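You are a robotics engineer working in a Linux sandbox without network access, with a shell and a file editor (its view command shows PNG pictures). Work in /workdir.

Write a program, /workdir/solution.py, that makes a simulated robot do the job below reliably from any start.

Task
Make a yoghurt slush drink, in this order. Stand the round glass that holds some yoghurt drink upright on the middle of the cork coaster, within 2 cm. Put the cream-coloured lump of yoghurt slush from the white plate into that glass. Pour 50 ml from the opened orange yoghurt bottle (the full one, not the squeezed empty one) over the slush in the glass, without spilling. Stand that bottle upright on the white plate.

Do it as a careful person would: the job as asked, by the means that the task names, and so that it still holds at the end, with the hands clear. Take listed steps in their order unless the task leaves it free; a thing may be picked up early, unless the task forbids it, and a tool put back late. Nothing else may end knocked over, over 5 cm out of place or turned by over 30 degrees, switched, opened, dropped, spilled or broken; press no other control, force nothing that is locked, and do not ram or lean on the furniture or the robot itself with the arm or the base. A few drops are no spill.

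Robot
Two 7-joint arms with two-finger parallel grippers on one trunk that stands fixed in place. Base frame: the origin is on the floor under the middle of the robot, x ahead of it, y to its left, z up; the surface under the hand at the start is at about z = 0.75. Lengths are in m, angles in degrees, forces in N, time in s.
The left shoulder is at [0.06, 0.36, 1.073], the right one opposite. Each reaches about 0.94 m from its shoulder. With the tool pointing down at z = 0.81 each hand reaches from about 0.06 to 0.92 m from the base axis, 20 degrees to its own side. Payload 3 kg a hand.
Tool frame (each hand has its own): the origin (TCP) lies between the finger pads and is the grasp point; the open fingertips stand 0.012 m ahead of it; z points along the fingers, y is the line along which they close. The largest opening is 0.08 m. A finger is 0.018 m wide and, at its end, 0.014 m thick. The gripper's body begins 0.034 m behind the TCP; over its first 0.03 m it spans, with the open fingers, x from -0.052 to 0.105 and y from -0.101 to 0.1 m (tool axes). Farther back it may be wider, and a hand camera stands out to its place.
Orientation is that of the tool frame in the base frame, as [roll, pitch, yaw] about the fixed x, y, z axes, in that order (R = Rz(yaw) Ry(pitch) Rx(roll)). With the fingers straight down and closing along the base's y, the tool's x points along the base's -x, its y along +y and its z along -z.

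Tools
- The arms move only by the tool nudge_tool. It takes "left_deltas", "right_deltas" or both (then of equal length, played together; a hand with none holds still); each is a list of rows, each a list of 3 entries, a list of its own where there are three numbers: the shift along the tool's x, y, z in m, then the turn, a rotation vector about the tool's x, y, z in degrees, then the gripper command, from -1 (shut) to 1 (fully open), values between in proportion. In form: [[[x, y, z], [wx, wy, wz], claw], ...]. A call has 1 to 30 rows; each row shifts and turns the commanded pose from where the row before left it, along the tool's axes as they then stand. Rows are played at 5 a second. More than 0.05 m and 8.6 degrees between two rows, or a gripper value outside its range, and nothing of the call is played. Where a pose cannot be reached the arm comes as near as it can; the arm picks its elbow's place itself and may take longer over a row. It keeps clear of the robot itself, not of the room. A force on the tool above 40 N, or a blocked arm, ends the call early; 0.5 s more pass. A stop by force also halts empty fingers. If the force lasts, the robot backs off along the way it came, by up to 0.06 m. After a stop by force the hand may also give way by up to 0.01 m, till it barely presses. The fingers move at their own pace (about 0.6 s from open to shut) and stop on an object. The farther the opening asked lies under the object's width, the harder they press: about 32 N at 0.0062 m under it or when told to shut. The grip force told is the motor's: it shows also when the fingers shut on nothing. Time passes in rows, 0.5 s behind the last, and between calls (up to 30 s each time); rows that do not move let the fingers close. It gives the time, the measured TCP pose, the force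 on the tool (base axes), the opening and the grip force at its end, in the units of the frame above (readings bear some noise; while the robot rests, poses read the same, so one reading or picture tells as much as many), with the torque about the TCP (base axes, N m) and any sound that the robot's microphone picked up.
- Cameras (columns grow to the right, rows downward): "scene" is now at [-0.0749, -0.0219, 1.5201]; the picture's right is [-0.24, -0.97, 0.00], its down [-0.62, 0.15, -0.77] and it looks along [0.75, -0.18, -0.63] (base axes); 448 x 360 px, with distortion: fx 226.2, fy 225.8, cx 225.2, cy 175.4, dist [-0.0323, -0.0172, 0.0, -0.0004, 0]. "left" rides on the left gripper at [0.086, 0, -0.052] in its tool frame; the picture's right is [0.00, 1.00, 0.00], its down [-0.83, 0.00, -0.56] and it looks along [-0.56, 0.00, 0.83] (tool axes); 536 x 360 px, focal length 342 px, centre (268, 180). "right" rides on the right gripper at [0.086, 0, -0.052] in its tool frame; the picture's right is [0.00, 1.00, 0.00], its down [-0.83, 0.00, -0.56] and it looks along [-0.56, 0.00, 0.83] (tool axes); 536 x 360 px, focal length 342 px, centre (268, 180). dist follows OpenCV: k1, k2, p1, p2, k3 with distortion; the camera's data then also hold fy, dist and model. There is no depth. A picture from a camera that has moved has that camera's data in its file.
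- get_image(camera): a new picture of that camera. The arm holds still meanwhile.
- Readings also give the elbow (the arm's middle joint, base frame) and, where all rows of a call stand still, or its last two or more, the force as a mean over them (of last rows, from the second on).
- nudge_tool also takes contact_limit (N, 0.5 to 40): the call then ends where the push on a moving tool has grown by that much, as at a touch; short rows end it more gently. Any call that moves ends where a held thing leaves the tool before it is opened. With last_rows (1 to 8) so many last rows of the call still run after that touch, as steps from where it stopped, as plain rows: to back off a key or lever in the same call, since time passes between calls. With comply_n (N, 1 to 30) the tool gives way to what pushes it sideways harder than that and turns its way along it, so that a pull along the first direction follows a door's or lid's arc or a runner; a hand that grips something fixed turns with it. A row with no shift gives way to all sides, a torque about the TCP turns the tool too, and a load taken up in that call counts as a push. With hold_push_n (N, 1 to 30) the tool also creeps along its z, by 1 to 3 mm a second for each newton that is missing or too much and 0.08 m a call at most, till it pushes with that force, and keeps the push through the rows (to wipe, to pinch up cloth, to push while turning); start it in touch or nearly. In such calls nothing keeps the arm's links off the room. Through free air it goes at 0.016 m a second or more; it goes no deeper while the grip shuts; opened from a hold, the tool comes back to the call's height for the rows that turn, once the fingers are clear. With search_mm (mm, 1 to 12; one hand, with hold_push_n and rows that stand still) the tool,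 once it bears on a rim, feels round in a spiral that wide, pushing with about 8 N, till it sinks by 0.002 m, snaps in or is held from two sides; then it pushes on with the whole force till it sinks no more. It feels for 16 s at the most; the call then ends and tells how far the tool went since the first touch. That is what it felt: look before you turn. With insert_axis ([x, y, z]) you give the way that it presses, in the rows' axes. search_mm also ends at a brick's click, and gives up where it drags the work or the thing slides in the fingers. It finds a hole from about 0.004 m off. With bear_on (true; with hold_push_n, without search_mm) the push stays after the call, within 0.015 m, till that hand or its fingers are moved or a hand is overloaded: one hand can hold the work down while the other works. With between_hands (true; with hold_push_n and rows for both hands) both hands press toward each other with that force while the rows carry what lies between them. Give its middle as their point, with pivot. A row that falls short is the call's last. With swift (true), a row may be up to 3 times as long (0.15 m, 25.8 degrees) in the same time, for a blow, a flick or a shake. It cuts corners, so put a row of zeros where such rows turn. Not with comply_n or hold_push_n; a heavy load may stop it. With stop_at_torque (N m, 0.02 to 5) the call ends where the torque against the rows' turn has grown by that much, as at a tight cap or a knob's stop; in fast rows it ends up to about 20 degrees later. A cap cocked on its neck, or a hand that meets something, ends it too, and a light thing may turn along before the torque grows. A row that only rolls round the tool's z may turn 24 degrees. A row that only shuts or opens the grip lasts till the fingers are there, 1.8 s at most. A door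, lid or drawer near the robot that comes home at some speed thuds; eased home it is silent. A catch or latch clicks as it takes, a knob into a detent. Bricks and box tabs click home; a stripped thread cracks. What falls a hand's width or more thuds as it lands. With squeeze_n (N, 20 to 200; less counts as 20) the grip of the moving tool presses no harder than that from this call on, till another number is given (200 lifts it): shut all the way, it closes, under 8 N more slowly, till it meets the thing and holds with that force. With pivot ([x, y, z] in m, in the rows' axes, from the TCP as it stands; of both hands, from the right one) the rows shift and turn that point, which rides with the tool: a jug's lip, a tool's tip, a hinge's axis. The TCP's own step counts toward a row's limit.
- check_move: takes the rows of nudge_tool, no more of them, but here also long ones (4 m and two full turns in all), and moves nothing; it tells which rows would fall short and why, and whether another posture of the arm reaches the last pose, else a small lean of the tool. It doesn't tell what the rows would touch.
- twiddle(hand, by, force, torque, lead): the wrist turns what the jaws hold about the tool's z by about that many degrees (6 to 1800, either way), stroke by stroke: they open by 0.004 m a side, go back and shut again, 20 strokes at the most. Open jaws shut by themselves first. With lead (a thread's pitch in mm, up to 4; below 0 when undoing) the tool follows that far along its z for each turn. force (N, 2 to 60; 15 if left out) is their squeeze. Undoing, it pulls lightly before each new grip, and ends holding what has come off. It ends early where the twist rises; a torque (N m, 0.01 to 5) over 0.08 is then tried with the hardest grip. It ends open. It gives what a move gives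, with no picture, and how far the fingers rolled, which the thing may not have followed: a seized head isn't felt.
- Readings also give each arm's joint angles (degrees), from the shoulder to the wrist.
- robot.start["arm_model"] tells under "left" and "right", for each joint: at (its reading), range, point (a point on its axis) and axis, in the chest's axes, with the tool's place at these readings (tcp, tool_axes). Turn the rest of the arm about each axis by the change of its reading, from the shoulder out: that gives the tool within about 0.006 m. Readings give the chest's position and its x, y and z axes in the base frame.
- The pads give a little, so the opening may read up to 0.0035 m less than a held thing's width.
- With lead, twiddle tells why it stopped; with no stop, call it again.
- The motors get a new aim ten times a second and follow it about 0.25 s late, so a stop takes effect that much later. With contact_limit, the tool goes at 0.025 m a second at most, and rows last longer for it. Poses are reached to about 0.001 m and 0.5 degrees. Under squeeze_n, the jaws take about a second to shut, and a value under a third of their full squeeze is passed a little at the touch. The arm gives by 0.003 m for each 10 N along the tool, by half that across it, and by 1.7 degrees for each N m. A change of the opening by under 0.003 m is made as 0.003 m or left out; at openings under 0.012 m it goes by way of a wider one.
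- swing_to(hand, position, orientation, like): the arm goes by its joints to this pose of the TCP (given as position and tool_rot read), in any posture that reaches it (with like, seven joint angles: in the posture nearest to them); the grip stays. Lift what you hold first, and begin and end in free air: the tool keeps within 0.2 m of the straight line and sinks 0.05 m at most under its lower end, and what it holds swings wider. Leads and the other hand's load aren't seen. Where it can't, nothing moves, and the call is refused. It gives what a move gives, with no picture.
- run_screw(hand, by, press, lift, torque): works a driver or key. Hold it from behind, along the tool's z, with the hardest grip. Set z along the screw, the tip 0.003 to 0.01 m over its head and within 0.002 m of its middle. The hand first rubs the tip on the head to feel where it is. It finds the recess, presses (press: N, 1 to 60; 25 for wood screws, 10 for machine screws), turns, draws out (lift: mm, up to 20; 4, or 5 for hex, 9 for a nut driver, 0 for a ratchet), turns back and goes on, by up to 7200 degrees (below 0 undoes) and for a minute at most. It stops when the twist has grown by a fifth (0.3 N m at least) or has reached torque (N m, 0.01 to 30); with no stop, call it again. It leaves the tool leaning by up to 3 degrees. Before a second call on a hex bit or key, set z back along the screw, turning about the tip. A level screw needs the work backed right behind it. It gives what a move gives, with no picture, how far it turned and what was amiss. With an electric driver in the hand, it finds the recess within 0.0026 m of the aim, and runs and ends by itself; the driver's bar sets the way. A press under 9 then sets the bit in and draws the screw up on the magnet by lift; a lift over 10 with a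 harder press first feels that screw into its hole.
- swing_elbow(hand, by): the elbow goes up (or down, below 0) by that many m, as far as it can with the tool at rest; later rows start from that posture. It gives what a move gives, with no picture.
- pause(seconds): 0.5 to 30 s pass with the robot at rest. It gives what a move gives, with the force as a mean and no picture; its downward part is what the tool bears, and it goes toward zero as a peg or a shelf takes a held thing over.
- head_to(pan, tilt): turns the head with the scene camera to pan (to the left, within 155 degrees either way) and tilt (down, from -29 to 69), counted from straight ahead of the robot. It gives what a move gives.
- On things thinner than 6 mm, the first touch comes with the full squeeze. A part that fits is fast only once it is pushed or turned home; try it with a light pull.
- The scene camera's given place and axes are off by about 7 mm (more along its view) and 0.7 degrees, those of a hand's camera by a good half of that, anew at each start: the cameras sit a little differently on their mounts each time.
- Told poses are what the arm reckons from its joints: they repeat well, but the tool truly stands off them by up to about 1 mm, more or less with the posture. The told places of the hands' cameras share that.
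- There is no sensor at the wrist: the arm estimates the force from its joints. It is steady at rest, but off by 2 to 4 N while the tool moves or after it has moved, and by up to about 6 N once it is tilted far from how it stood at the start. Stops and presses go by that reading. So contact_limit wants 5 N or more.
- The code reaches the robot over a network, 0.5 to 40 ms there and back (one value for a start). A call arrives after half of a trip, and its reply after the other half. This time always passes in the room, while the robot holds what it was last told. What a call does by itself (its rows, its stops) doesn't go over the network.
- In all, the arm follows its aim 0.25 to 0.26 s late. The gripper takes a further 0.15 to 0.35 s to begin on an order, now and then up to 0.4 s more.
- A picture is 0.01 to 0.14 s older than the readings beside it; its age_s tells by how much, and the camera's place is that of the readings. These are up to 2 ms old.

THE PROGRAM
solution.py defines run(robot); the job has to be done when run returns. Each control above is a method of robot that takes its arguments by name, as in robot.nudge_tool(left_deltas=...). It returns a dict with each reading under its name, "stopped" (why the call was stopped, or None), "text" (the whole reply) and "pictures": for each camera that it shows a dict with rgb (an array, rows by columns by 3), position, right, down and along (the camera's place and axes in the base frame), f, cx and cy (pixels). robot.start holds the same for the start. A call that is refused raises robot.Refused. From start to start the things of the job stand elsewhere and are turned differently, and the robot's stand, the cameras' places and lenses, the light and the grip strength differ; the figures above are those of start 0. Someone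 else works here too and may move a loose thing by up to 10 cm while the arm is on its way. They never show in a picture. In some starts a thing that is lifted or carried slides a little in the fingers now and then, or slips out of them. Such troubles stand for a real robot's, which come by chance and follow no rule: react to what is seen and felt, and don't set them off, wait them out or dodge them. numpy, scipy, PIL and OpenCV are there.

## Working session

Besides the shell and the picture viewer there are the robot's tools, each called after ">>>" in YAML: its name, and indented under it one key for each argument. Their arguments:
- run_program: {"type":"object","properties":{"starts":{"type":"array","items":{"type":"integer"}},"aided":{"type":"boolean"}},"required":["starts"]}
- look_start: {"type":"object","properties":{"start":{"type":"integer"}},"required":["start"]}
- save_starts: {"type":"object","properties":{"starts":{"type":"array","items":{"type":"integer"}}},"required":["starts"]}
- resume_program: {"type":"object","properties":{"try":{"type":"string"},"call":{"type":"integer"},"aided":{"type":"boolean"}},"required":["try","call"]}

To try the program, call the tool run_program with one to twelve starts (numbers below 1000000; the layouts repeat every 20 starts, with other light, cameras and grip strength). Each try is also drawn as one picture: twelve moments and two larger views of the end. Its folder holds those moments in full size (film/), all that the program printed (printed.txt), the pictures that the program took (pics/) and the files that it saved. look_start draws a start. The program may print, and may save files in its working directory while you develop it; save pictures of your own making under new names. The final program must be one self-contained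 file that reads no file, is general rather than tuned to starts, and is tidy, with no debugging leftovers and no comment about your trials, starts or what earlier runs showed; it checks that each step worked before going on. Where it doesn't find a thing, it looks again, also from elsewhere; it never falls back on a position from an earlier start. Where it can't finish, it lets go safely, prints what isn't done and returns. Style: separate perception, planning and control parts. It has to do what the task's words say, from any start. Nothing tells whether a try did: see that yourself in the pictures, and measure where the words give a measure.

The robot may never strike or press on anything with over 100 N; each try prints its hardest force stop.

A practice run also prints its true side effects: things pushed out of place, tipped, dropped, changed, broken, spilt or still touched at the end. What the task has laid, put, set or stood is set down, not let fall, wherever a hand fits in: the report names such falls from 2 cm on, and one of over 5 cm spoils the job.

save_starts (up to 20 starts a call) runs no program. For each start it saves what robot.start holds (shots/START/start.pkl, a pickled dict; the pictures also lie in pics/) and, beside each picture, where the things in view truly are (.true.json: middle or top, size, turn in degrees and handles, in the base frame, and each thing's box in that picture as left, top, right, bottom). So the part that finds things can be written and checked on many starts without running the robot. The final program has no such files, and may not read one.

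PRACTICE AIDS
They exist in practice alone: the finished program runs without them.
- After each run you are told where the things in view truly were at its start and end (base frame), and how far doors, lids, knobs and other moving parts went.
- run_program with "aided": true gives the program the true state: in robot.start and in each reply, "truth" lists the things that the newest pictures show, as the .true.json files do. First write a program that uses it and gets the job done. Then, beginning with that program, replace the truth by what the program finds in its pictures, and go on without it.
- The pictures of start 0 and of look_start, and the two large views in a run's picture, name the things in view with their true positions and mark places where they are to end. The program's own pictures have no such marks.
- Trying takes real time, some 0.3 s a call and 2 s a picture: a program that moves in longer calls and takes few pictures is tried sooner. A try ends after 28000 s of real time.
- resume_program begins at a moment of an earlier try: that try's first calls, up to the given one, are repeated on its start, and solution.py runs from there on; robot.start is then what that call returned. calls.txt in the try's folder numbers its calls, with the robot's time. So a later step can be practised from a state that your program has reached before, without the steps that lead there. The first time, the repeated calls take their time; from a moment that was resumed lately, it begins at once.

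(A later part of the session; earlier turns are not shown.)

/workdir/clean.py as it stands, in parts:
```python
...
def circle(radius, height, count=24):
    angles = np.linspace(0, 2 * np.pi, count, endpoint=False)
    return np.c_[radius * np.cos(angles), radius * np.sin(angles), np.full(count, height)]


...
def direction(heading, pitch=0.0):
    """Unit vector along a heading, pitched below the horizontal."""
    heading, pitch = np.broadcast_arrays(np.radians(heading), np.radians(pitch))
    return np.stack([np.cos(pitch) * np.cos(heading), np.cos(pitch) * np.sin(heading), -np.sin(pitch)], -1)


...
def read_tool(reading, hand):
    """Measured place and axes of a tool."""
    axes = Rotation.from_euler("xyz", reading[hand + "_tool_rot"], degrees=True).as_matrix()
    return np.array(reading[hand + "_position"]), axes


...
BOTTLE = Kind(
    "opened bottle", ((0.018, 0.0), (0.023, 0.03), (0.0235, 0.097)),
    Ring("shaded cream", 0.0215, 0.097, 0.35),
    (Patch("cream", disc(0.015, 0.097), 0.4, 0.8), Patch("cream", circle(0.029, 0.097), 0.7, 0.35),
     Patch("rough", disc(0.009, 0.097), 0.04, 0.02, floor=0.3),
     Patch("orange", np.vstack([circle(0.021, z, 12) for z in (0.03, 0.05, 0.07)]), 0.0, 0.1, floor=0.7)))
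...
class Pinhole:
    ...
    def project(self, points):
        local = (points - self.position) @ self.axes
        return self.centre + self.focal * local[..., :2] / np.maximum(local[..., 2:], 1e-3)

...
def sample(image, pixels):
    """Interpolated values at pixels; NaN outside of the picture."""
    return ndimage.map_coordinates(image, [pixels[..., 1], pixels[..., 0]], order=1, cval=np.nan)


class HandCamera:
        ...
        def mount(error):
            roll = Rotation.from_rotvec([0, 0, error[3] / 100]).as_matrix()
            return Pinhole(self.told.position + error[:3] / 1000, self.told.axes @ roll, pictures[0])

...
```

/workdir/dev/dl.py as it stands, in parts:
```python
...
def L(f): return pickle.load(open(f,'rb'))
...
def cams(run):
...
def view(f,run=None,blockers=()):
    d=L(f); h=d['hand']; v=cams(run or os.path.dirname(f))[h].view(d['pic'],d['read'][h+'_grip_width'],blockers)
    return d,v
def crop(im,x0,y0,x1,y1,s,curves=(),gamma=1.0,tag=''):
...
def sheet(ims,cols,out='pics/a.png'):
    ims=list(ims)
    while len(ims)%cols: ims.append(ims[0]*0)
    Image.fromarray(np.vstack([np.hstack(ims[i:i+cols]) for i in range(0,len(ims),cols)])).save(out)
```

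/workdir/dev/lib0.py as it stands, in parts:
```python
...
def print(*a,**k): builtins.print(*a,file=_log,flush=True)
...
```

```bash
cd /workdir && cat src/e_job.py src/z_dev.py dev/build.sh
```

```text
# ======================================================================================
# The job
# ======================================================================================

SURVEY_HEIGHT = TABLE + 0.45
SURVEY_STATIONS = {
    "left": ((0.42, 0.48, 72), (0.66, 0.46, 82), (0.66, 0.20, 82)),
    "right": ((0.42, -0.12, 72), (0.66, -0.16, 82))}
PARKING = {"left": np.array([0.36, 0.56, SURVEY_HEIGHT]), "right": np.array([0.36, -0.56, SURVEY_HEIGHT])}


class Job:
    """Takes the steps of the job in their order, checks each, and takes it up again after a setback."""

    def __init__(self, robot):
        self.start = robot.start
        self.body = Body(robot)
        self.arms = {hand: Arm(self.body, hand) for hand in HANDS}
        self.cameras = {hand: HandCamera(robot.start, hand) for hand in HANDS}
        self.world = self.planner = None
        self.arm = None
        self.load = None
        self.taken_from = None
        self.mouth = None
        self.lump_in = False
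        self.first_level = None
        self.poured = 0.0
        self.deepest_tilt = None
        self.pouring_over = False

    # ---- the order of the work

    def work(self):
        self.survey()
        for _ in range(24):
            step = self.next_step()
            if not step:
                return
            try:
                step()
            except Setback as setback:
                print(f"Trying again: {setback}.")
                self.check_load()
        raise Failure("there were too many setbacks")

    def next_step(self):
        held = self.load and self.load.kind
        if held is GLASS:
            return lambda: self.stand_on(COASTER)
        if held is LUMP:
            return self.put_lump_in
        if held is BOTTLE:
            return (lambda: self.stand_on(PLATE)) if self.pouring_over else self.pour
        if not self.stands_on(GLASS, COASTER, 0.016 if self.lump_in else 0.007):
            return lambda: self.pick(GLASS, [self.standing(GLASS, COASTER)])
        if not self.lump_in:
            return lambda: self.pick(LUMP, [self.dropping_in()])
        if not (self.pouring_over and self.stands_on(BOTTLE, PLATE, 0.03)):
            pouring = [] if self.pouring_over else [self.pouring()]
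            return lambda: self.pick(BOTTLE, pouring + [self.standing(BOTTLE, PLATE)])
        return None

    def stands_on(self, kind, base, within):
        return bool(self.world) and kind in self.world.feet and gap(self.world.feet[kind], self.world.feet[base]) < within

    def left_undone(self):
        steps = {
            "stand the glass on the coaster": self.stands_on(GLASS, COASTER, 0.02),
            "put the slush into the glass": self.lump_in,
            f"pour {PORTION_ML:.0f} ml ({self.poured:.0f} ml were measured)": abs(self.poured - PORTION_ML) < 7,
            "stand the bottle on the plate": self.stands_on(BOTTLE, PLATE, 0.04)}
        return [step for step, done in steps.items() if not done]

    # ---- looking

    def survey(self):
        """Look over the table with both hands' cameras: find the things of the job and map all others."""
        for arm in self.arms.values():
            arm.go([np.r_[arm.pose[:2], SURVEY_HEIGHT, arm.pose[3:]], np.r_[PARKING[arm.hand], arm.pose[3:]]], BRISK)
        views, points = [], []
        for shift in (0.0, 0.05):
            for hand in HANDS:
                for first, middle, last in self.survey_with(self.arms[hand], shift):
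                    views += [first, middle, last]
                    points.append(stereo_points(middle, [first, last]))
            feet = {kind: agree([find(view, kind, TABLE) for view in views]) for kind in KINDS if kind is not LUMP}
            if feet[PLATE] is not None:
                feet[LUMP] = agree([find(view, LUMP, TABLE + PLATE.seat, feet[PLATE], PLATE.radius) for view in views])
            missing = [kind.name for kind in KINDS if feet.get(kind) is None]
            if not missing:
                self.world = World(feet, np.vstack(points))
                self.planner = Planner(self.start, self.world)
                return
        raise Failure("the " + " and the ".join(missing) + " could not be found")

    def survey_with(self, arm, shift):
        """Three views, close together, from each of a hand's stations."""
        home, pictures = arm.pose, []
        for x, y, pitch in SURVEY_STATIONS[arm.hand]:
            for dx, dy in ((0, 0), (0, -0.06), (-0.06, -0.06)):
                arm.go(np.r_[x + dx - shift, y + dy - 2 * shift, SURVEY_HEIGHT, home[3], pitch], BRISK)
                pictures.append(self.body.picture(arm.hand))
        arm.go(home, BRISK)
        camera = self.cameras[arm.hand]
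        camera.calibrate(pictures)
        views = [camera.view(picture) for picture in pictures]
        return list(zip(views[::3], views[1::3], views[2::3]))

    def view(self, blockers=()):
        return self.cameras[self.arm.hand].view(self.body.picture(self.arm.hand), self.arm.opening, blockers)

    def blockers(self, kind):
        """What may hide a part of this thing: the load, and the things that stand on it."""
        feet = {other: foot for other, foot in self.world.feet.items() if kind.seat and other in GRIPS}
        if self.load:
            feet[self.load.kind] = self.arm.tool()[0] - (self.load.height + 0.003) * UP
        return [other.hull(foot) for other, foot in feet.items()]

    def spot(self, kind, within, view=None):
        """Look for a thing around the place where it was last seen."""
        view, last = view or self.view(self.blockers(kind)), self.world.feet[kind]
        cover = 0.4 if kind.seat else 0.65
        sighting = find(view, kind, last[2], last, within, cover)
        if sighting and not kind.seat and abs(self.world.seat(sighting.foot) - last[2]) > 0.001:
            sighting = find(view, kind, self.world.seat(sighting.foot), sighting.foot, 0.02, cover)
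        return sighting

    def confirm(self, kind):
        """Take a thing's exact place from a new picture; search for it if it isn't where it was."""
        sighting = self.spot(kind, 0.015)
        if not (sighting and sighting.score > 0.4):
            self.search(kind)
            raise Setback(f"the {kind.name} was not seen where it was expected")
        self.world.feet[kind] = sighting.foot

    def recheck(self, kind, retreat):
        """Make sure from close by that a thing is still in its place; else back off."""
        sighting = self.spot(kind, 0.012)
        if not (sighting and sighting.score > 0.25):
            self.go(retreat)
            raise Setback(f"the {kind.name} was not seen in its place from close by")

    def search(self, kind):
        """Look for a thing from several places around the one where it was last seen."""
        sightings = []
        for dx, dy in ((0, 0), (0, 1), (0, -1), (-1, 0), (1, 0), (-1, 2), (-1, -2), (1, 2), (1, -2), (-2, 0), (2, 0)):
            point = self.world.feet[kind] + [0.09 * dx, 0.09 * dy, kind.height]
            stage = Stage(lambda heading, pitch: look_pose(point, heading, pitch, 0.34)[None], None, self.load,
                          (self.arm.pose[4], 80))
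            plan = self.best_plan([stage])
            if plan:
                self.go(plan.route)
                sightings.append(self.spot(kind, 0.3))
                foot = agree(sightings)
                if foot is not None:
                    self.world.feet[kind] = foot
                    return
        raise Failure(f"the {kind.name} could not be found again")

    # ---- getting there

    def standing(self, kind, base):
        grip, foot = GRIPS[kind], self.world.seat_on(base)
        return Stage(lambda heading, pitch: stand_leg(grip, foot, heading, pitch), kind, grip)

    def dropping_in(self):
        return Stage(lambda heading, pitch: drop_in_leg(self.world.feet[GLASS], heading, pitch), GLASS, GRIPS[LUMP])

    def pouring(self):
        def leg(heading, pitch):
            return pour_leg(self.world.feet[GLASS], nominal_mouth(pitch), heading, pitch)
        return Stage(leg, GLASS, GRIPS[BOTTLE])

    def plans(self, arm, stages):
        return self.planner.plans(arm.hand, arm.pose, arm.joints, stages)

    def best_plan(self, stages):
        """The best plan that the robot says it can follow, or None. After a no, unlike plans are tried first."""
        plans, refused = self.plans(self.arm, stages), []
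        while plans and len(refused) < 15:
            plan = min(plans, key=lambda one: one.cost + sum(np.mean(one.choices == no.choices) for no in refused))
            if self.arm.can_follow(plan.path):
                return plan
            plans.remove(plan)
            refused.append(plan)
        return None

    def arms_for(self, stages):
        """The arms that could do these stages, best first."""
        if self.load:
            return [self.arm]
        plans = {arm: self.plans(arm, stages) for arm in self.arms.values()}
        able = [arm for arm in plans if plans[arm]]
        return sorted(able, key=lambda arm: plans[arm][0].cost + 0.3 * (arm is not self.arm))

    def set_out(self, stages):
        """Go to where the first stage begins. Gives its heading and pitch."""
        for arm in self.arms_for(stages):
            if self.arm not in (None, arm):
                self.park()
            self.arm = arm
            plan = self.best_plan(stages) or (self.load and self.best_plan(stages[:1]))
            if plan:
                self.go(plan.route)
                return plan.choices[0]
        raise Failure(f"no clear way was found to work with the {stages[0].target.name}")

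    def park(self):
        stage = Stage(lambda heading, pitch: np.r_[PARKING[self.arm.hand], heading, pitch][None], pitches=(90,))
        plan = self.best_plan([stage])
        self.go(plan.route if plan else np.r_[self.arm.pose[:2], SURVEY_HEIGHT, self.arm.pose[3:]])

    def go(self, poses):
        for pose in np.atleast_2d(poses):
            self.arm.go(pose, GENTLE if self.load else BRISK)
            if self.load and not self.holds(self.load):
                raise Setback(f"the {self.load.kind.name} slipped out of the fingers")

    # ---- taking and putting down

    def holds(self, grip):
        return abs(self.arm.opening - grip.width) < 0.008

    def check_load(self):
        """After a setback: if the load is gone, find where it has come to lie."""
        if self.load:
            self.body.pause(1.5)
            if not self.holds(self.load):
                kind, self.load = self.load.kind, None
                self.arm.open()
                self.world.feet[kind] = np.r_[self.arm.pose[:2], self.world.seat(self.arm.pose)]
                self.go(raised(self.arm.pose, 0.06))
                self.search(kind)

    def pick(self, kind, later_stages):
        grip = GRIPS[kind]

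        def leg(heading, pitch):
            return pick_leg(grip, self.world.feet[kind], heading, pitch)

        heading, pitch = self.set_out([Stage(leg, kind, None, grip.pitches)] + later_stages)
        self.confirm(kind)
        look, over, grasp, lifted = leg(heading, pitch)
        self.go(over)
        self.recheck(kind, look)
        touched = self.arm.feel_toward(grasp, 0.004, 8.0)
        if not touched:
            self.arm.close(grip.force)
        if touched or not self.holds(grip):
            self.arm.open()
            self.go([over, look])
            raise Setback(f"the fingers did not get hold of the {kind.name}")
        self.load, self.taken_from, self.mouth = grip, self.world.feet.pop(kind), nominal_mouth(pitch)
        self.go(lifted)

    def stand_on(self, base):
        kind = self.load.kind
        heading, pitch = self.set_out([self.standing(kind, base)])
        self.confirm(base)
        leg = stand_leg(self.load, self.world.seat_on(base), heading, pitch)
        self.go(leg[1])
        self.recheck(base, leg[0])
        self.set_down(leg)
        self.confirm(kind)
        self.confirm(base)

    def set_down(self, leg):
        """Lower the load till it stands, let go and draw back."""
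        _, near, down, over, look = leg
        self.go(near)
        for _ in range(4):
            height = self.arm.pose[2]
            touched = self.arm.feel_toward(raised(down, -0.012))
            if not touched or self.arm.pose[2] < down[2] + 0.003 or self.arm.pose[2] > height - 0.002:
                break
        kind, self.load = self.load.kind, None
        self.world.feet[kind] = np.r_[down[:2], self.world.seat(down)]
        self.arm.open()
        self.go([raised(over, max(0.0, self.arm.pose[2] - down[2])), look])

    def put_lump_in(self):
        heading, pitch = self.set_out([self.dropping_in()])
        self.confirm(GLASS)
        look, near, low, clear, _ = drop_in_leg(self.world.feet[GLASS], heading, pitch)
        self.go(near)
        self.recheck(GLASS, look)
        self.arm.feel_toward(low)
        self.load = None
        self.arm.open()
        self.go([clear, look])
        self.lump_in = True
        self.confirm(GLASS)

    # ---- pouring

    def pour(self):
        heading, pitch = self.set_out([self.pouring(), self.standing(BOTTLE, PLATE)])
        self.confirm(GLASS)
        for _ in range(6):
            self.go(pour_pose(self.world.feet[GLASS], self.mouth, heading, pitch, 0))
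            self.measure()
            tilt = self.next_tilt()
            if tilt is None:
                break
            poses = [pour_pose(self.world.feet[GLASS], self.mouth, heading, pitch, angle)
                     for angle in np.linspace(0, tilt, 30)]
            self.arm.sweep(poses, GENTLE)
            self.deepest_tilt = tilt
            self.body.pause(2.0)
            self.arm.sweep(poses[::-1], GENTLE)
            self.body.pause(2.0)
        self.pouring_over = True

    def measure(self):
        """Beside the glass: see how the bottle sits in the fingers and how much has been poured."""
        picture, camera = self.body.picture(self.arm.hand), self.cameras[self.arm.hand]
        place, axes = self.arm.tool()
        mouth = held_mouth(camera.view(picture, self.arm.opening), place + axes @ self.mouth)
        if mouth is not None:
            self.mouth = axes.T @ (mouth - place)
        view = camera.view(picture, self.arm.opening, self.blockers(GLASS))
        sighting = self.spot(GLASS, 0.015, view)
        level = sighting and drink_level(view, sighting.foot)
        if not level:
            raise Setback("the drink in the glass could not be seen")
        self.world.feet[GLASS] = sighting.foot
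        self.first_level = self.first_level or level
        self.poured = glass_holds(self.first_level, level)

    def next_tilt(self):
        """The tilt that brings the portion nearer without passing it, or None once it is poured."""
        missing = PORTION_ML - self.poured
        if self.deepest_tilt is None:
            return tilt_that_keeps(BOTTLE_FULL_ML - 0.8 * PORTION_ML)
        if missing < 2.5 or self.deepest_tilt >= MAX_TILT:
            return None
        return tilt_that_keeps(bottle_keeps(self.deepest_tilt) - min(missing, 0.8 * missing + 3))

    # ---- ending

    def finish(self):
        """Put back whatever is still held, and bring the hand clear."""
        if self.load:
            def leg(heading, pitch):
                return stand_leg(grip, self.taken_from, heading, pitch)

            grip = self.load
            plan = self.best_plan([Stage(leg, grip.kind, grip)])
            if plan:
                self.go(plan.route)
            foot = self.taken_from if plan else np.r_[self.arm.pose[:2], self.world.seat(self.arm.pose)]
            self.set_down(stand_leg(grip, foot, *self.arm.pose[3:]))
        if self.arm:
            self.park()


def run(robot):
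    job = Job(robot)
    for part in (job.work, job.finish):
        try:
            part()
        except (Failure, Setback, robot.Refused) as trouble:
            print(f"Stopped: {trouble}.")
    undone = job.left_undone()
    print("Not done: " + "; ".join(undone) + "." if undone else f"Done; {job.poured:.0f} ml were poured.")


# ---- development hooks
import pickle as _pk, time as _time, traceback as _tb
_logf = open('log.txt', 'w')
_T = {}
_KEY={GLASS:'round glass',COASTER:'coaster',PLATE:'side plate',LUMP:'lump of yoghurt slush',BOTTLE:'opened yoghurt bottle'}
np.set_printoptions(precision=3, suppress=True, linewidth=220)
def _log(*a): print(*a, file=_logf, flush=True)
_J = []
def _wrap(cls, name, after):
    f = getattr(cls, name)
    def g(self, *a, **k):
        t = _time.process_time()
        r = f(self, *a, **k)
        after(self, r, a, _time.process_time() - t)
        return r
    setattr(cls, name, g)
_N = [0]
def _picture(self, hand):
    r = self.robot.get_image(camera=hand); _N[0] += 1
    _T.update({t['name']: t for t in r.get('truth', [])})
    j = _J[0]
    _pk.dump(dict(pic=r['pictures'][hand], hand=hand, truth=dict(_T), read={k: v for k, v in self.reading.items() if k not in ('pictures', 'truth', 'arm_model')},
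                  load=j.load and j.load.kind.name, feet=j.world and {k.name: v for k, v in j.world.feet.items()}, by=[f.name for f in _tb.extract_stack()[-6:-1]]), open(f'p{_N[0]:02d}.pkl', 'wb'))
    return r['pictures'][hand]
Body.picture = _picture
def _err(kind, foot):
    t = _T.get(_KEY[kind]); return ((foot - np.array(t['centre']))[:2] * 1e3).round(1) if t else ''
_wrap(Job, '__init__', lambda s, r, a, t: (_J.append(s), _pk.dump(s.start, open('start.pkl', 'wb'))))
_wrap(World, '__init__', lambda s, r, a, t: (_pk.dump(({k.name: v for k, v in a[0].items()}, a[1]), open('world.pkl', 'wb')), _log('world', {k.name: (v, _err(k, v)) for k, v in s.feet.items()}, 'back', s.back)))
_wrap(Job, 'spot', lambda s, r, a, t: _log(f'  p{_N[0]} spot', a[0].name, a[1], r and (round(r.score, 2), r.foot, _err(a[0], r.foot))))
_wrap(Planner, 'plans', lambda s, r, a, t: _log(f'  plans {a[0]} n={len(r)} {t:.1f}s', r and round(r[0].cost, 2)))
_wrap(Arm, 'can_follow', lambda s, r, a, t: r or _log('  check fails', s.hand, a[0][3:, 3].round(), _CK[0]))
_CK = [0]
def _would(self, hand, rows):
    reply = self.robot.check_move(**{hand + "_deltas": rows}); _CK[0] = (len(rows), reply['text'][:200])
    return not any("would fall short" in key for key in reply)
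Body.would_reach = _would
_wrap(Job, 'best_plan', lambda s, r, a, t: _log('PLAN', s.arm.hand, r and (float(round(r.cost, 2)), r.choices.tolist(), 'z', r.route[:, 2]), _time.strftime('%H:%M:%S')))
def _nudged(s, r, a, t):
    h = a[0]; q = s.reading
    _log(f"    t{q['time_s']} {h[0]} n{len(a[1])}", q[h + '_position'], 'w', q[h + '_grip_width'], 'F', q[h + '_ft_force'], 'q', np.round(q[h + '_joint angles']).astype(int).tolist(), (r or '')[:110], *[v for k, v in q.items() if 'sound' in k or 'heard' in k])
_wrap(Body, 'nudge', _nudged)
_wrap(Job, 'measure', lambda s, r, a, t: _log(f'MEASURE p{_N[0]} first {s.first_level * 1e3:.2f} poured {s.poured:.1f} tilt {s.deepest_tilt} mouth', (s.mouth - nominal_mouth(s.arm.pose[4])) * 1e3))
#!/bin/bash
cd /workdir
cat src/a_head.py src/b_perception.py src/c_planning.py src/d_control.py src/e_job.py > clean.py
if [ "$1" = clean ]; then cp clean.py solution.py; else cat clean.py src/z_dev.py $1 > solution.py; fi
python -m py_compile solution.py && wc -l solution.py
```

```bash
cd /workdir && cat dev/x_c1.py dev/dl.py dev/b4.py dev/b5.py dev/b3.py; ls runs | tail -30; ls runs/017_start1
```

```text
def pp(glass, mouth, heading, pitch, tilt, inset=0.018, t0=18, room=0.002):
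    angle = np.radians(max(tilt, 1))
    height = min(0.075, (inset * np.cos(angle) + room) / np.sin(angle))
    back = GLASS.profile[-1][0] - np.interp(tilt, [0, t0], [-0.03, inset])
    lip = glass + (GLASS.height + height) * UP - back * direction(heading)
    pose = np.r_[np.zeros(3), heading, pitch + tilt]
    pose[:3] = lip - BOTTLE.radius * direction(heading, tilt) - tool_axes(pose) @ mouth
    return pose

def run(robot):
    j = Job(robot); j.survey()
    top = j.world.feet[BOTTLE] + BOTTLE.height * UP
    h0, _ = j.set_out([Stage(lambda h, p: look_pose(top, h, p, 0.17, 45)[None], None, None, (107,))]); j.view()
    for dh, slant, pitch, dist in ((0, 55, 117, 0.17), (90, 45, 107, 0.17), (-90, 45, 107, 0.17), (-90, 30, 95, 0.17)):
        st = Stage(lambda h, p: look_pose(top, h, p, dist, slant)[None], None, None, (pitch,))
        j.planner.HEADINGS = (np.array([-15., 0, 15]) + h0 + dh + 180) % 360 - 180
        plan = j.best_plan([st])
        if plan: j.go(plan.route); j.view(); _log('gauge', _N[0], plan.choices)
    del j.planner.HEADINGS
    j.world.feet[GLASS] = g = j.world.seat_on(COASTER)
    for _ in range(3):
        try:
            j.pick(BOTTLE, [j.pouring()]); heading, pitch = j.set_out([j.pouring()]); break
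        except Setback as e:
            _log('setback', e); j.check_load()
    P = lambda a: pp(g, j.mouth, heading, pitch, a)
    j.go(P(0)); j.body.pause(1.5); j.view(); _log('held', _N[0])
    j.arm.sweep([P(a) for a in np.linspace(4, 20, 6)], GENTLE); j.view()
    j.arm._play(np.array([P(a) for a in np.linspace(20, 63, 16)[1:]]))
    j.body.pause(2.5); j.view()
    j.arm.sweep([P(a) for a in np.linspace(63, 0, 30)], GENTLE); j.body.pause(1.5); j.view(); _log('after', _N[0])
import sys; sys.path.insert(0,'/workdir'); sys.path.insert(0,'/workdir/dev')
import pickle,glob,os,numpy as np,cv2
from PIL import Image
import clean as S
np.set_printoptions(precision=4,suppress=True,linewidth=200)
def L(f): return pickle.load(open(f,'rb'))
_C={}
def cams(run):
    if run not in _C:
        f=f'{run}/cams.pkl'; st=L(f'{run}/start.pkl'); out={h:S.HandCamera(st,h) for h in S.HANDS}
        if os.path.exists(f):
            for h,(g,p,a) in L(f).items(): out[h].gains=g; out[h].mount=S.Pinhole(p,a,st['pictures'][h])
        else:
            ds=[L(x) for x in sorted(glob.glob(f'{run}/p[0-9][0-9].pkl'))[:15]]
            for h in S.HANDS: out[h].calibrate([d['pic'] for d in ds if d['hand']==h])
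            pickle.dump({h:(c.gains,c.mount.position,c.mount.axes) for h,c in out.items()},open(f,'wb'))
        _C[run]=out
    return _C[run]
def view(f,run=None,blockers=()):
    d=L(f); h=d['hand']; v=cams(run or os.path.dirname(f))[h].view(d['pic'],d['read'][h+'_grip_width'],blockers)
    return d,v
def crop(im,x0,y0,x1,y1,s,curves=(),gamma=1.0,tag=''):
    im=np.ascontiguousarray(im[y0:y1,x0:x1]); 
    if im.ndim==2: im=np.repeat(im[...,None],3,2)
    im=(255*(np.clip(im,0,255)/255.)**gamma).astype(np.uint8); im=cv2.resize(im,None,fx=s,fy=s,interpolation=cv2.INTER_CUBIC)
    for px,col in curves:
        for p in (px-[x0,y0]+0.5)*s-0.5:
            if np.isfinite(p).all() and abs(p).max()<5000: cv2.circle(im,(int(round(p[0])),int(round(p[1]))),1,col,-1)
    cv2.putText(im,tag,(2,12),0,0.42,(255,0,0),1)
    return im
def sheet(ims,cols,out='pics/a.png'):
    ims=list(ims)
    while len(ims)%cols: ims.append(ims[0]*0)
    Image.fromarray(np.vstack([np.hstack(ims[i:i+cols]) for i in range(0,len(ims),cols)])).save(out)
from dl import *
ims=[]
for s in (1,4,6,9,12,16,18,27):
    row=[]
    for n in range(16,21):
        d,v=view(f'runs/017_start{s}/p{n}.pkl')
        if 'pick' in d['by'] : row.append(np.zeros((160,200,3),np.uint8)); continue
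        t=d['truth']['opened yoghurt bottle']; c=np.array(t['centre'])+[0,0,0.048]; q=v.project(c).astype(int)
        row.append(crop(d['pic']['rgb'],q[0]-62,q[1]-50,q[0]+63,q[1]+50,1.6,tag=f'{s} p{n}'))
    ims+=row
sheet(ims,5)
from dl import *
ims=[]
for s,a,b in ((1,23,26),(4,23,26),(6,23,26),(9,27,30),(12,23,26),(16,22,23),(18,23,26),(27,23,26)):
    for n,f in ((a,0),(b,0),(b,1),(17,2)):
        d=L(f'runs/017_start{s}/p{n}.pkl'); c=cams(f'runs/017_start{s}')['left']; v=c.view(d['pic'],0.3)
        if f==2:
            t=d['truth']['opened yoghurt bottle']; q=v.project(np.array(t['centre'])+[0,0,0.048]).astype(int)
            ims.append(crop(np.nan_to_num(v.fields['warm']*1500+40),q[0]-60,q[1]-30,q[0]+60,q[1]+35,2.6,tag=f'{s} p{n}'))
        else: ims.append(crop(np.nan_to_num(v.fields['warm']*1500+40) if f else d['pic']['rgb'],148,230,388,360,1.3,gamma=1 if f else 0.7,tag=f'{s} p{n}'))
sheet(ims,4)
from dl import *
for s in (1,4,6,9,12,16,18,27):
    out=[]
    for f in sorted(glob.glob(f'runs/017_start{s}/p[0-9][0-9].pkl'))[16:]:
        d=L(f)
        if d['load']:
            place,axes=S.read_tool(d['read'],d['hand']); t=d['truth']['opened yoghurt bottle']
            pitch=np.degrees(np.arctan2(-axes[2,2],axes[2,0]))
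            c=axes.T@(np.array(t['centre'])-place)
            out.append(f"{f[-7:-4]} p{pitch:.0f} t{t['tilt']} {(c*1e3).round(1)}")
    print(s,*out,sep=' | ')
006_start17
006_start18
006_start2
006_start3
006_start5
006_start6
006_start9
007_start0
007_start13
007_start22
007_start7
008_start0
008_start13
009_start0
010_start0
010_start13
011_start0
012_start0
013_start0
014_start0
015_start0
016_start0
017_start1
017_start12
017_start16
017_start18
017_start27
017_start4
017_start6
017_start9
calls.txt
cams.pkl
film
film.png
log.txt
p01.pkl
p02.pkl
p03.pkl
p04.pkl
p05.pkl
p06.pkl
p07.pkl
p08.pkl
p09.pkl
p10.pkl
p11.pkl
p12.pkl
p13.pkl
p14.pkl
p15.pkl
p16.pkl
p17.pkl
p18.pkl
p19.pkl
p20.pkl
p21.pkl
p22.pkl
p23.pkl
p24.pkl
p25.pkl
p26.pkl
pics
printed.txt
solution.py
start.pkl
world.pkl
```

```bash
cd /workdir/dev && python b5.py 2>&1 | tail -3; cd /workdir && python - <<'E'
import sys; sys.path.insert(0,'dev')
E
cd /workdir && python dev/b5.py; ls -la pics/a.png; cat runs/017_start1/printed.txt | head -30
```

```text
    def L(f): return pickle.load(open(f,'rb'))
                                 ~~~~^^^^^^^^
FileNotFoundError: [Errno 2] No such file or directory: 'runs/017_start1/p23.pkl'
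-rw-r--r-- 1 agent agent 1546353 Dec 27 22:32 pics/a.png
```

View /workdir/pics/a.png

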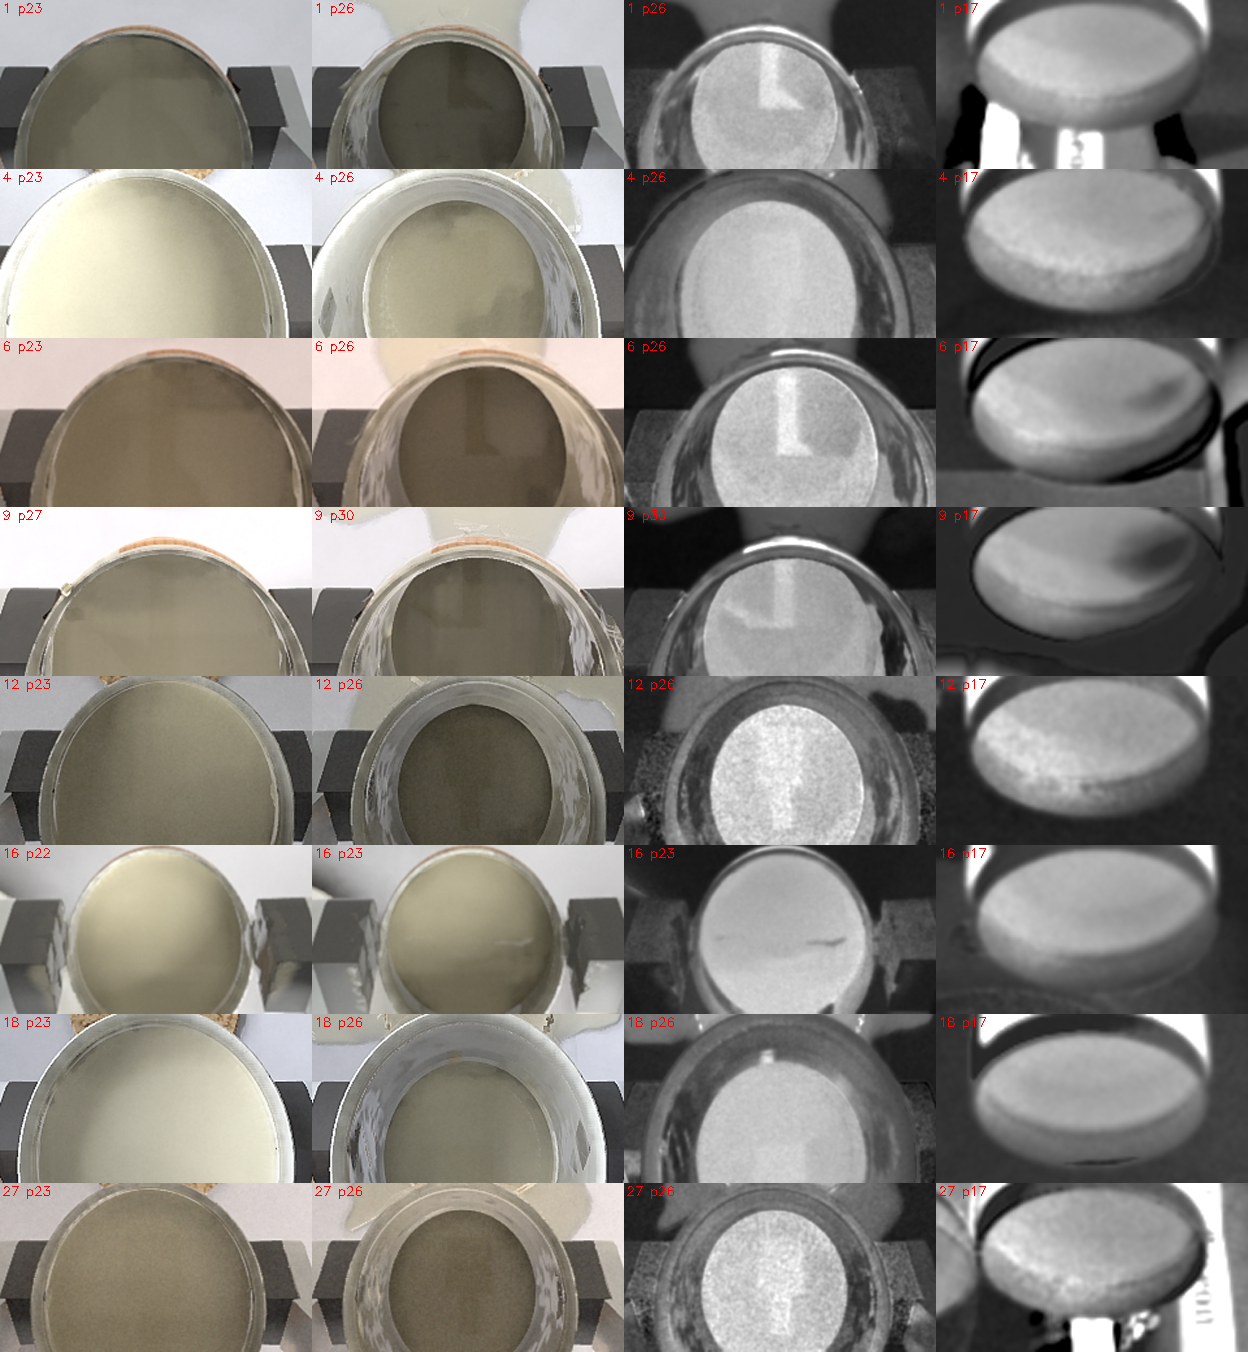

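```bash
cd /workdir && cat > dev/g1.py <<'E'
from dl import *
from scipy import optimize
def arc(view, centre, radius, side, span, n=40):
    away = centre - view.position
    h = np.degrees(np.arctan2(away[1], away[0])) + (0 if side > 0 else 180) + np.linspace(-span, span, n)
    return centre + radius * S.direction(h)
def step(view, pts, outward, d=1.5):
    px = view.project(pts); n = view.project(pts + 0.001*outward) - px
    t = np.gradient(px, axis=-2); nn = t[..., ::-1]*[1,-1]; nn /= np.linalg.norm(nn,axis=-1,keepdims=True)
    nn *= np.sign((nn*n).sum(-1,keepdims=True))
    f = view.fields['warm']
    return S.sample(f, px - d*nn) - S.sample(f, px + d*nn)
def gauge(view, foot):
    top = foot + S.BOTTLE.height*S.UP
    near = arc(view, top, 0.020, -1, 65) - top
    far = arc(view, top, 0.022, 1, 40) - top
    def s_near(xy): return np.nanmean(np.tanh(step(view, top + np.r_[xy,0] + near, near/0.02)/0.04))
    g = np.arange(-0.004,0.0041,0.0005)
    xy = max((np.array([a,b]) for a in g for b in g), key=s_near)
    xy = optimize.minimize(lambda p:-s_near(p/1000), xy*1000, method='Nelder-Mead', options=dict(initial_simplex=xy*1000+0.4*np.array([[0,0],[1,0],[0,1]]),xatol=0.02)).x/1000
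    ds = np.arange(0.003,0.03,0.0001)
    sc = np.array([np.nanmean(np.tanh(step(view, top + np.r_[xy,-d] + far, far/0.022)/0.02)) for d in ds])
    return xy, s_near(xy), ds[sc.argmax()], sc.max(), sc, (top+np.r_[xy,0]+near, top+np.r_[xy,-ds[sc.argmax()]]+far)
if __name__=='__main__':
  ims=[]
  for s,ml in ((1,42),(4,42),(6,43),(9,43),(12,44),(16,0),(18,41),(27,43)):
    out=[]
    for n in range(16,21):
        d,v=view(f'runs/017_start{s}/p{n}.pkl')
        if 'pick' in d['by']: ims.append(np.zeros((160,240,3),np.uint8)); continue
        foot=d['feet']['opened bottle']
        xy,sn,dep,sf,sc,(a,b)=gauge(v,foot)
        out.append(f'{dep*1e3:5.1f} ({sn:.2f} {sf:.2f} {xy[0]*1e3:4.1f} {xy[1]*1e3:4.1f})')
        q=v.project(foot+[0,0,0.097]).astype(int)
        ims.append(crop(np.nan_to_num(v.fields['warm']*1500+40),q[0]-60,q[1]-40,q[0]+60,q[1]+40,2,[(v.project(a[::3]),(255,0,0)),(v.project(b[::3]),(0,0,255))],tag=f'{s} p{n}'))
    print(s,ml,*out)
  sheet(ims,5)
E
python dev/g1.py
```

```text
1 42   6.6 (0.78 0.76 -1.6  3.7)   7.6 (0.74 0.73 -2.6  3.8)   7.5 (0.88 0.91 -1.9 -1.1)   6.1 (0.28 0.73  2.5  5.1)   4.9 (0.74 0.86  2.4  4.9)
4 42   6.7 (0.80 0.80 -1.0 -0.2)   7.4 (0.76 0.80 -1.2  0.5)   7.3 (0.88 0.84 -1.0 -3.5)   6.8 (0.26 0.53  1.0  0.2)   4.5 (0.77 0.79  2.2  0.3)
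6 43   6.1 (0.89 0.77 -2.3 -1.3)   6.7 (0.88 0.75 -2.1 -1.4)   6.8 (0.95 0.90  0.3 -3.3)   5.4 (0.72 0.72 -0.3  1.6)   3.7 (0.86 0.86 -0.9  1.1)
9 43   6.7 (0.87 0.81 -1.6 -1.3)   8.2 (0.80 0.73 -3.6 -1.0)   6.9 (0.92 0.92  1.3 -4.2)   6.7 (0.83 0.74 -0.1  2.1)   4.5 (0.81 0.80  0.3  1.9)
12 44   6.4 (0.81 0.86 -2.1  2.3)   7.1 (0.73 0.72 -2.0  2.1)   6.5 (0.92 0.93  0.1 -0.7)   5.5 (0.58 0.64  0.9  4.9)   3.9 (0.79 0.85  1.4  5.5)
16 0   6.6 (0.87 0.90 -2.4  2.3)   7.3 (0.81 0.81 -2.6  2.7)   6.6 (0.85 0.89 -0.2  2.2)   3.9 (0.83 0.82 -2.9  4.0)
18 41   7.1 (0.88 0.89 -0.2 -2.5)   7.7 (0.86 0.88 -1.3 -2.7)   6.9 (0.80 0.63  4.1 -0.3)   6.8 (0.79 0.76 -3.2  1.2)   4.9 (0.81 0.75 -2.9  1.6)
27 43   6.4 (0.78 0.74 -1.6  1.5)   7.0 (0.76 0.63 -1.9  1.8)   7.0 (0.93 0.87 -1.9 -2.4)   6.5 (0.19 0.72  2.9  1.1)   4.7 (0.75 0.85  2.9  1.3)
```

View /workdir/pics/a.png

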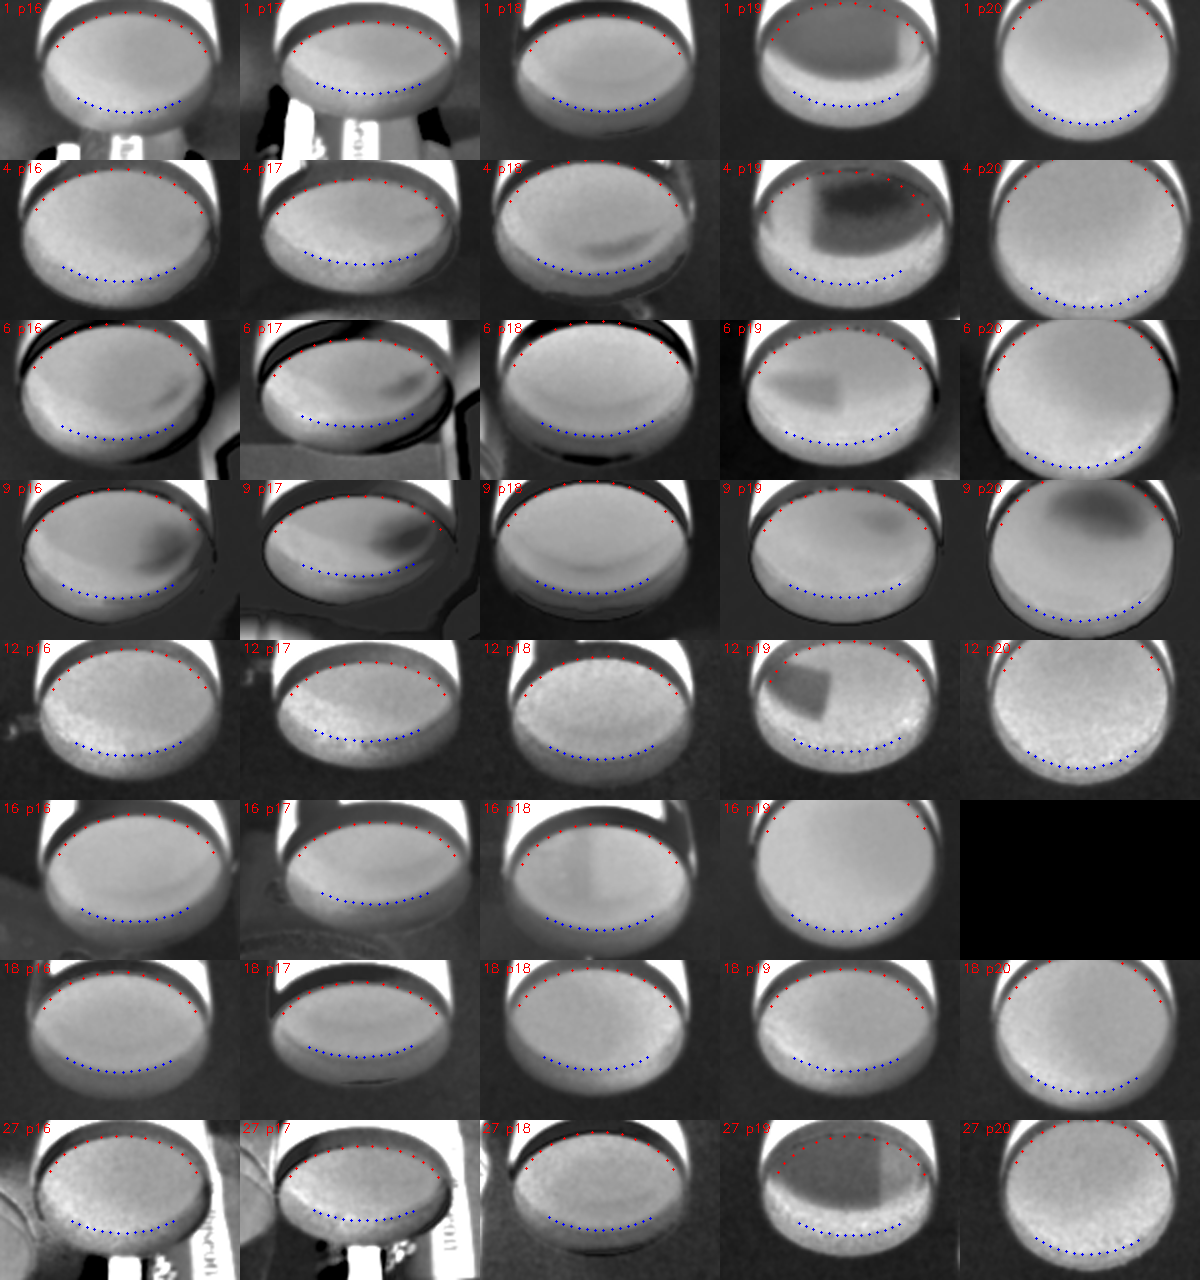

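```bash
cd /workdir && cat > dev/g2.py <<'E'
from g1 import *
import g1
ims=[]
for s,ml in ((1,42),(4,42),(6,43),(9,43),(12,44),(16,0),(18,41),(27,43)):
    out=[]
    for f in sorted(glob.glob(f'runs/017_start{s}/p[0-9][0-9].pkl'))[15:]:
        d,v=view(f)
        if d['load'] or 'recheck' in d['by']: continue
        t=d['truth']['opened yoghurt bottle']
        foot=np.r_[t['centre'][:2],0.75]
        top=foot+[0,0,0.097]; u=top-v.position; sl=np.degrees(np.arccos(-u[2]/np.linalg.norm(u)))
        xy,sn,dep,sf,sc,(a,b)=gauge(v,foot)
        al=xy@u[:2]/np.linalg.norm(u[:2])
        out.append(f'| {sl:.0f} {dep*1e3+2.85/np.tan(np.radians(sl)):5.1f} ({sf:.2f} {al*1e3:4.1f})')
        if 'pick' in d['by'] and len(ims)<8:
            q=v.project(foot+[0,0,0.097]).astype(int)
            ims.append(crop(np.nan_to_num(v.fields['warm']*1500+40),q[0]-50,q[1]-40,q[0]+50,q[1]+40,3,[(v.project(a[::3]),(255,0,0)),(v.project(b[::3]),(0,0,255))],tag=f'{s}'))
    print(s,ml,*out)
print(t)
sheet(ims,4)
E
sed -i 's/ds = np.arange(0.003,0.03,0.0001)/ds = np.arange(-0.003,0.03,0.0001)/' dev/g1.py; python dev/g2.py
```

```text
1 42 | 46   9.4 (0.76 -3.8) | 56   9.5 (0.73 -4.6) | 47  10.2 (0.91 -4.8) | 45   1.1 (0.99 -3.1) | 30   2.2 (0.99 -3.0) | 16  11.3 (0.96 -0.1)
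4 42 | 45   0.5 (0.95 -3.1) | 55   0.7 (0.90 -3.6) | 44  10.1 (0.84 -3.7) | 44   1.5 (0.99 -1.1) | 28   2.3 (0.99 -1.4) | 25   9.8 (0.87 -3.7)
6 43 | 44   1.9 (0.79 -3.0) | 54   3.0 (0.76 -2.8) | 43   9.8 (0.90 -1.7) | 45   0.9 (0.99 -3.3) | 29   2.1 (0.99 -3.2) | 16  14.4 (0.98 -1.6)
9 43 | 45   9.5 (0.81 -2.6) | 56  10.2 (0.73 -4.7) | 44   9.7 (0.92 -2.8) | 45   1.2 (0.99 -3.5) | 30   2.3 (0.99 -3.2) | 16  16.5 (0.57 -0.6) | 16  19.7 (0.97  0.0) | 10  20.6 (0.99 -0.4) | 16  17.6 (0.89 -0.3)
12 44 | 44   0.3 (0.89 -2.6) | 55   0.2 (0.89 -2.5) | 45   9.3 (0.93 -2.9) | 44   0.7 (0.99 -2.6) | 29   2.1 (0.99 -3.2) | 24  10.0 (0.93 -1.2)
16 0 | 44   9.6 (0.90 -2.0) | 54   9.4 (0.82 -2.0) | 44   9.6 (0.89 -1.2) | 28   2.4 (0.94 -2.1) | 18  12.2 (0.95 -2.3)
18 41 | 46   9.9 (0.89 -3.2) | 55   9.7 (0.88 -3.8) | 45   0.6 (0.90 -3.6) | 45   0.8 (0.88 -3.6) | 31   1.8 (0.92 -3.5) | 32   1.5 (0.99 -3.1)
27 43 | 46   9.1 (0.74 -3.3) | 55   4.6 (0.64 -3.6) | 46   9.7 (0.87 -4.5) | 45   1.6 (0.99 -1.0) | 30   2.0 (0.99 -1.3) | 24  10.4 (0.91 -3.4)
{'name': 'opened yoghurt bottle', 'centre': [0.744, 0.119, 0.799], 'size': [0.046, 0.046, 0.097], 'yaw': -90.0, 'tilt': 0, 'foot_top_z': [0.75, 0.847]}
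```

View /workdir/pics/a.png

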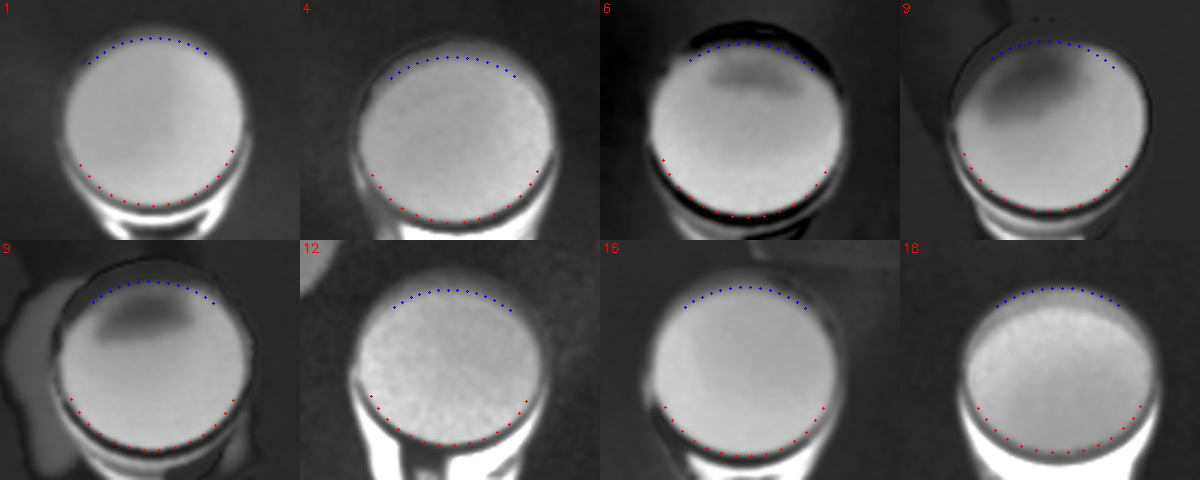

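```bash
cd /workdir && cat > dev/h1.py <<'E'
from dl import *
ims=[]
for s,a,b in ((1,23,26),(4,23,26),(6,23,26),(12,23,26),(16,22,23),(18,23,26)):
    for n in (a,b):
        d=L(f'runs/017_start{s}/p{n}.pkl'); c=cams(f'runs/017_start{s}')['left']; v=c.view(d['pic'],0.3)
        t=d['truth']['opened yoghurt bottle']; top=np.array(t['centre'])+[0,0,0.0485]
        place,axes=S.read_tool(d['read'],'left')
        print(s,n,t['centre'],t['tilt'],t['foot_top_z'],((top-place)*1e3).round(1), 'cam',((v.position-top)*1e3).round(1),'f',v.focal, 'mount',((c.mount.position-c.told.position)*1e3).round(1))
        ims.append(crop(d['pic']['rgb'],138,200,398,360,1.6,[(v.project(top+S.circle(0.023,0,60)),(255,0,0)),(v.project(top+S.circle(0.0205,0,60)),(0,0,255))],gamma=0.7,tag=f'{s} p{n}'))
sheet(ims,3)
E
python dev/h1.py
```

```text
1 23 [0.372, 0.048, 0.873] 1 [0.824, 0.922] [ 0.8 -1.8 17.8] cam [-3.4 28.  87.6] f 342.5 mount [ 5.9  4.7 -5.8]
1 26 [0.372, 0.048, 0.873] 1 [0.824, 0.922] [ 0.8 -1.6 17.5] cam [-3.2 28.3 87.8] f 342.5 mount [ 5.9  4.7 -5.8]
4 23 [0.562, -0.068, 0.874] 0 [0.825, 0.923] [ 3.5 -0.2 19. ] cam [ 8.9 -3.5 70.4] f 342.5 mount [-7.7  3.3  6.9]
4 26 [0.563, -0.069, 0.874] 1 [0.826, 0.923] [ 3.2 -0.1 18.7] cam [ 8.7 -3.9 70.5] f 342.5 mount [-7.7  3.3  6.9]
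6 23 [0.39, 0.088, 0.874] 1 [0.825, 0.923] [ 0.   0.2 18.4] cam [-10.8  22.6  70.9] f 342.5 mount [-6.6 -3.6  4.5]
6 26 [0.39, 0.089, 0.874] 0 [0.825, 0.923] [-0.2  0.6 18.1] cam [-10.   22.6  71. ] f 342.5 mount [-6.6 -3.6  4.5]
12 23 [0.442, 0.04, 0.875] 1 [0.826, 0.923] [ 0.1  0.3 19.1] cam [-6.3  6.2 82.9] f 342.5 mount [-0.2 -2.2 -3.9]
12 26 [0.442, 0.039, 0.874] 0 [0.825, 0.923] [-0.2  0.  18.3] cam [-6.1  7.3 83.5] f 342.5 mount [-0.2 -2.2 -3.9]
16 22 [0.572, -0.21, 0.842] 1 [0.793, 0.891] [  1.2   1.3 -13. ] cam [ 12.5  14.4 107.9] f 342.5 mount [-5.  -0.9 -1.9]
16 23 [0.587, -0.195, 0.835] 19 [0.78, 0.89] [-14.  -14.5 -10. ] cam [49.9 53.  91.6] f 342.5 mount [-5.  -0.9 -1.9]
18 23 [0.382, 0.118, 0.875] 0 [0.826, 0.924] [-0.7  0.4 19.9] cam [ 3.2 -0.6 77.3] f 342.5 mount [-3.1  0.1  1. ]
18 26 [0.383, 0.117, 0.876] 0 [0.827, 0.925] [-0.3  0.  20.1] cam [ 1.8  0.7 76.9] f 342.5 mount [-3.1  0.1  1. ]
```

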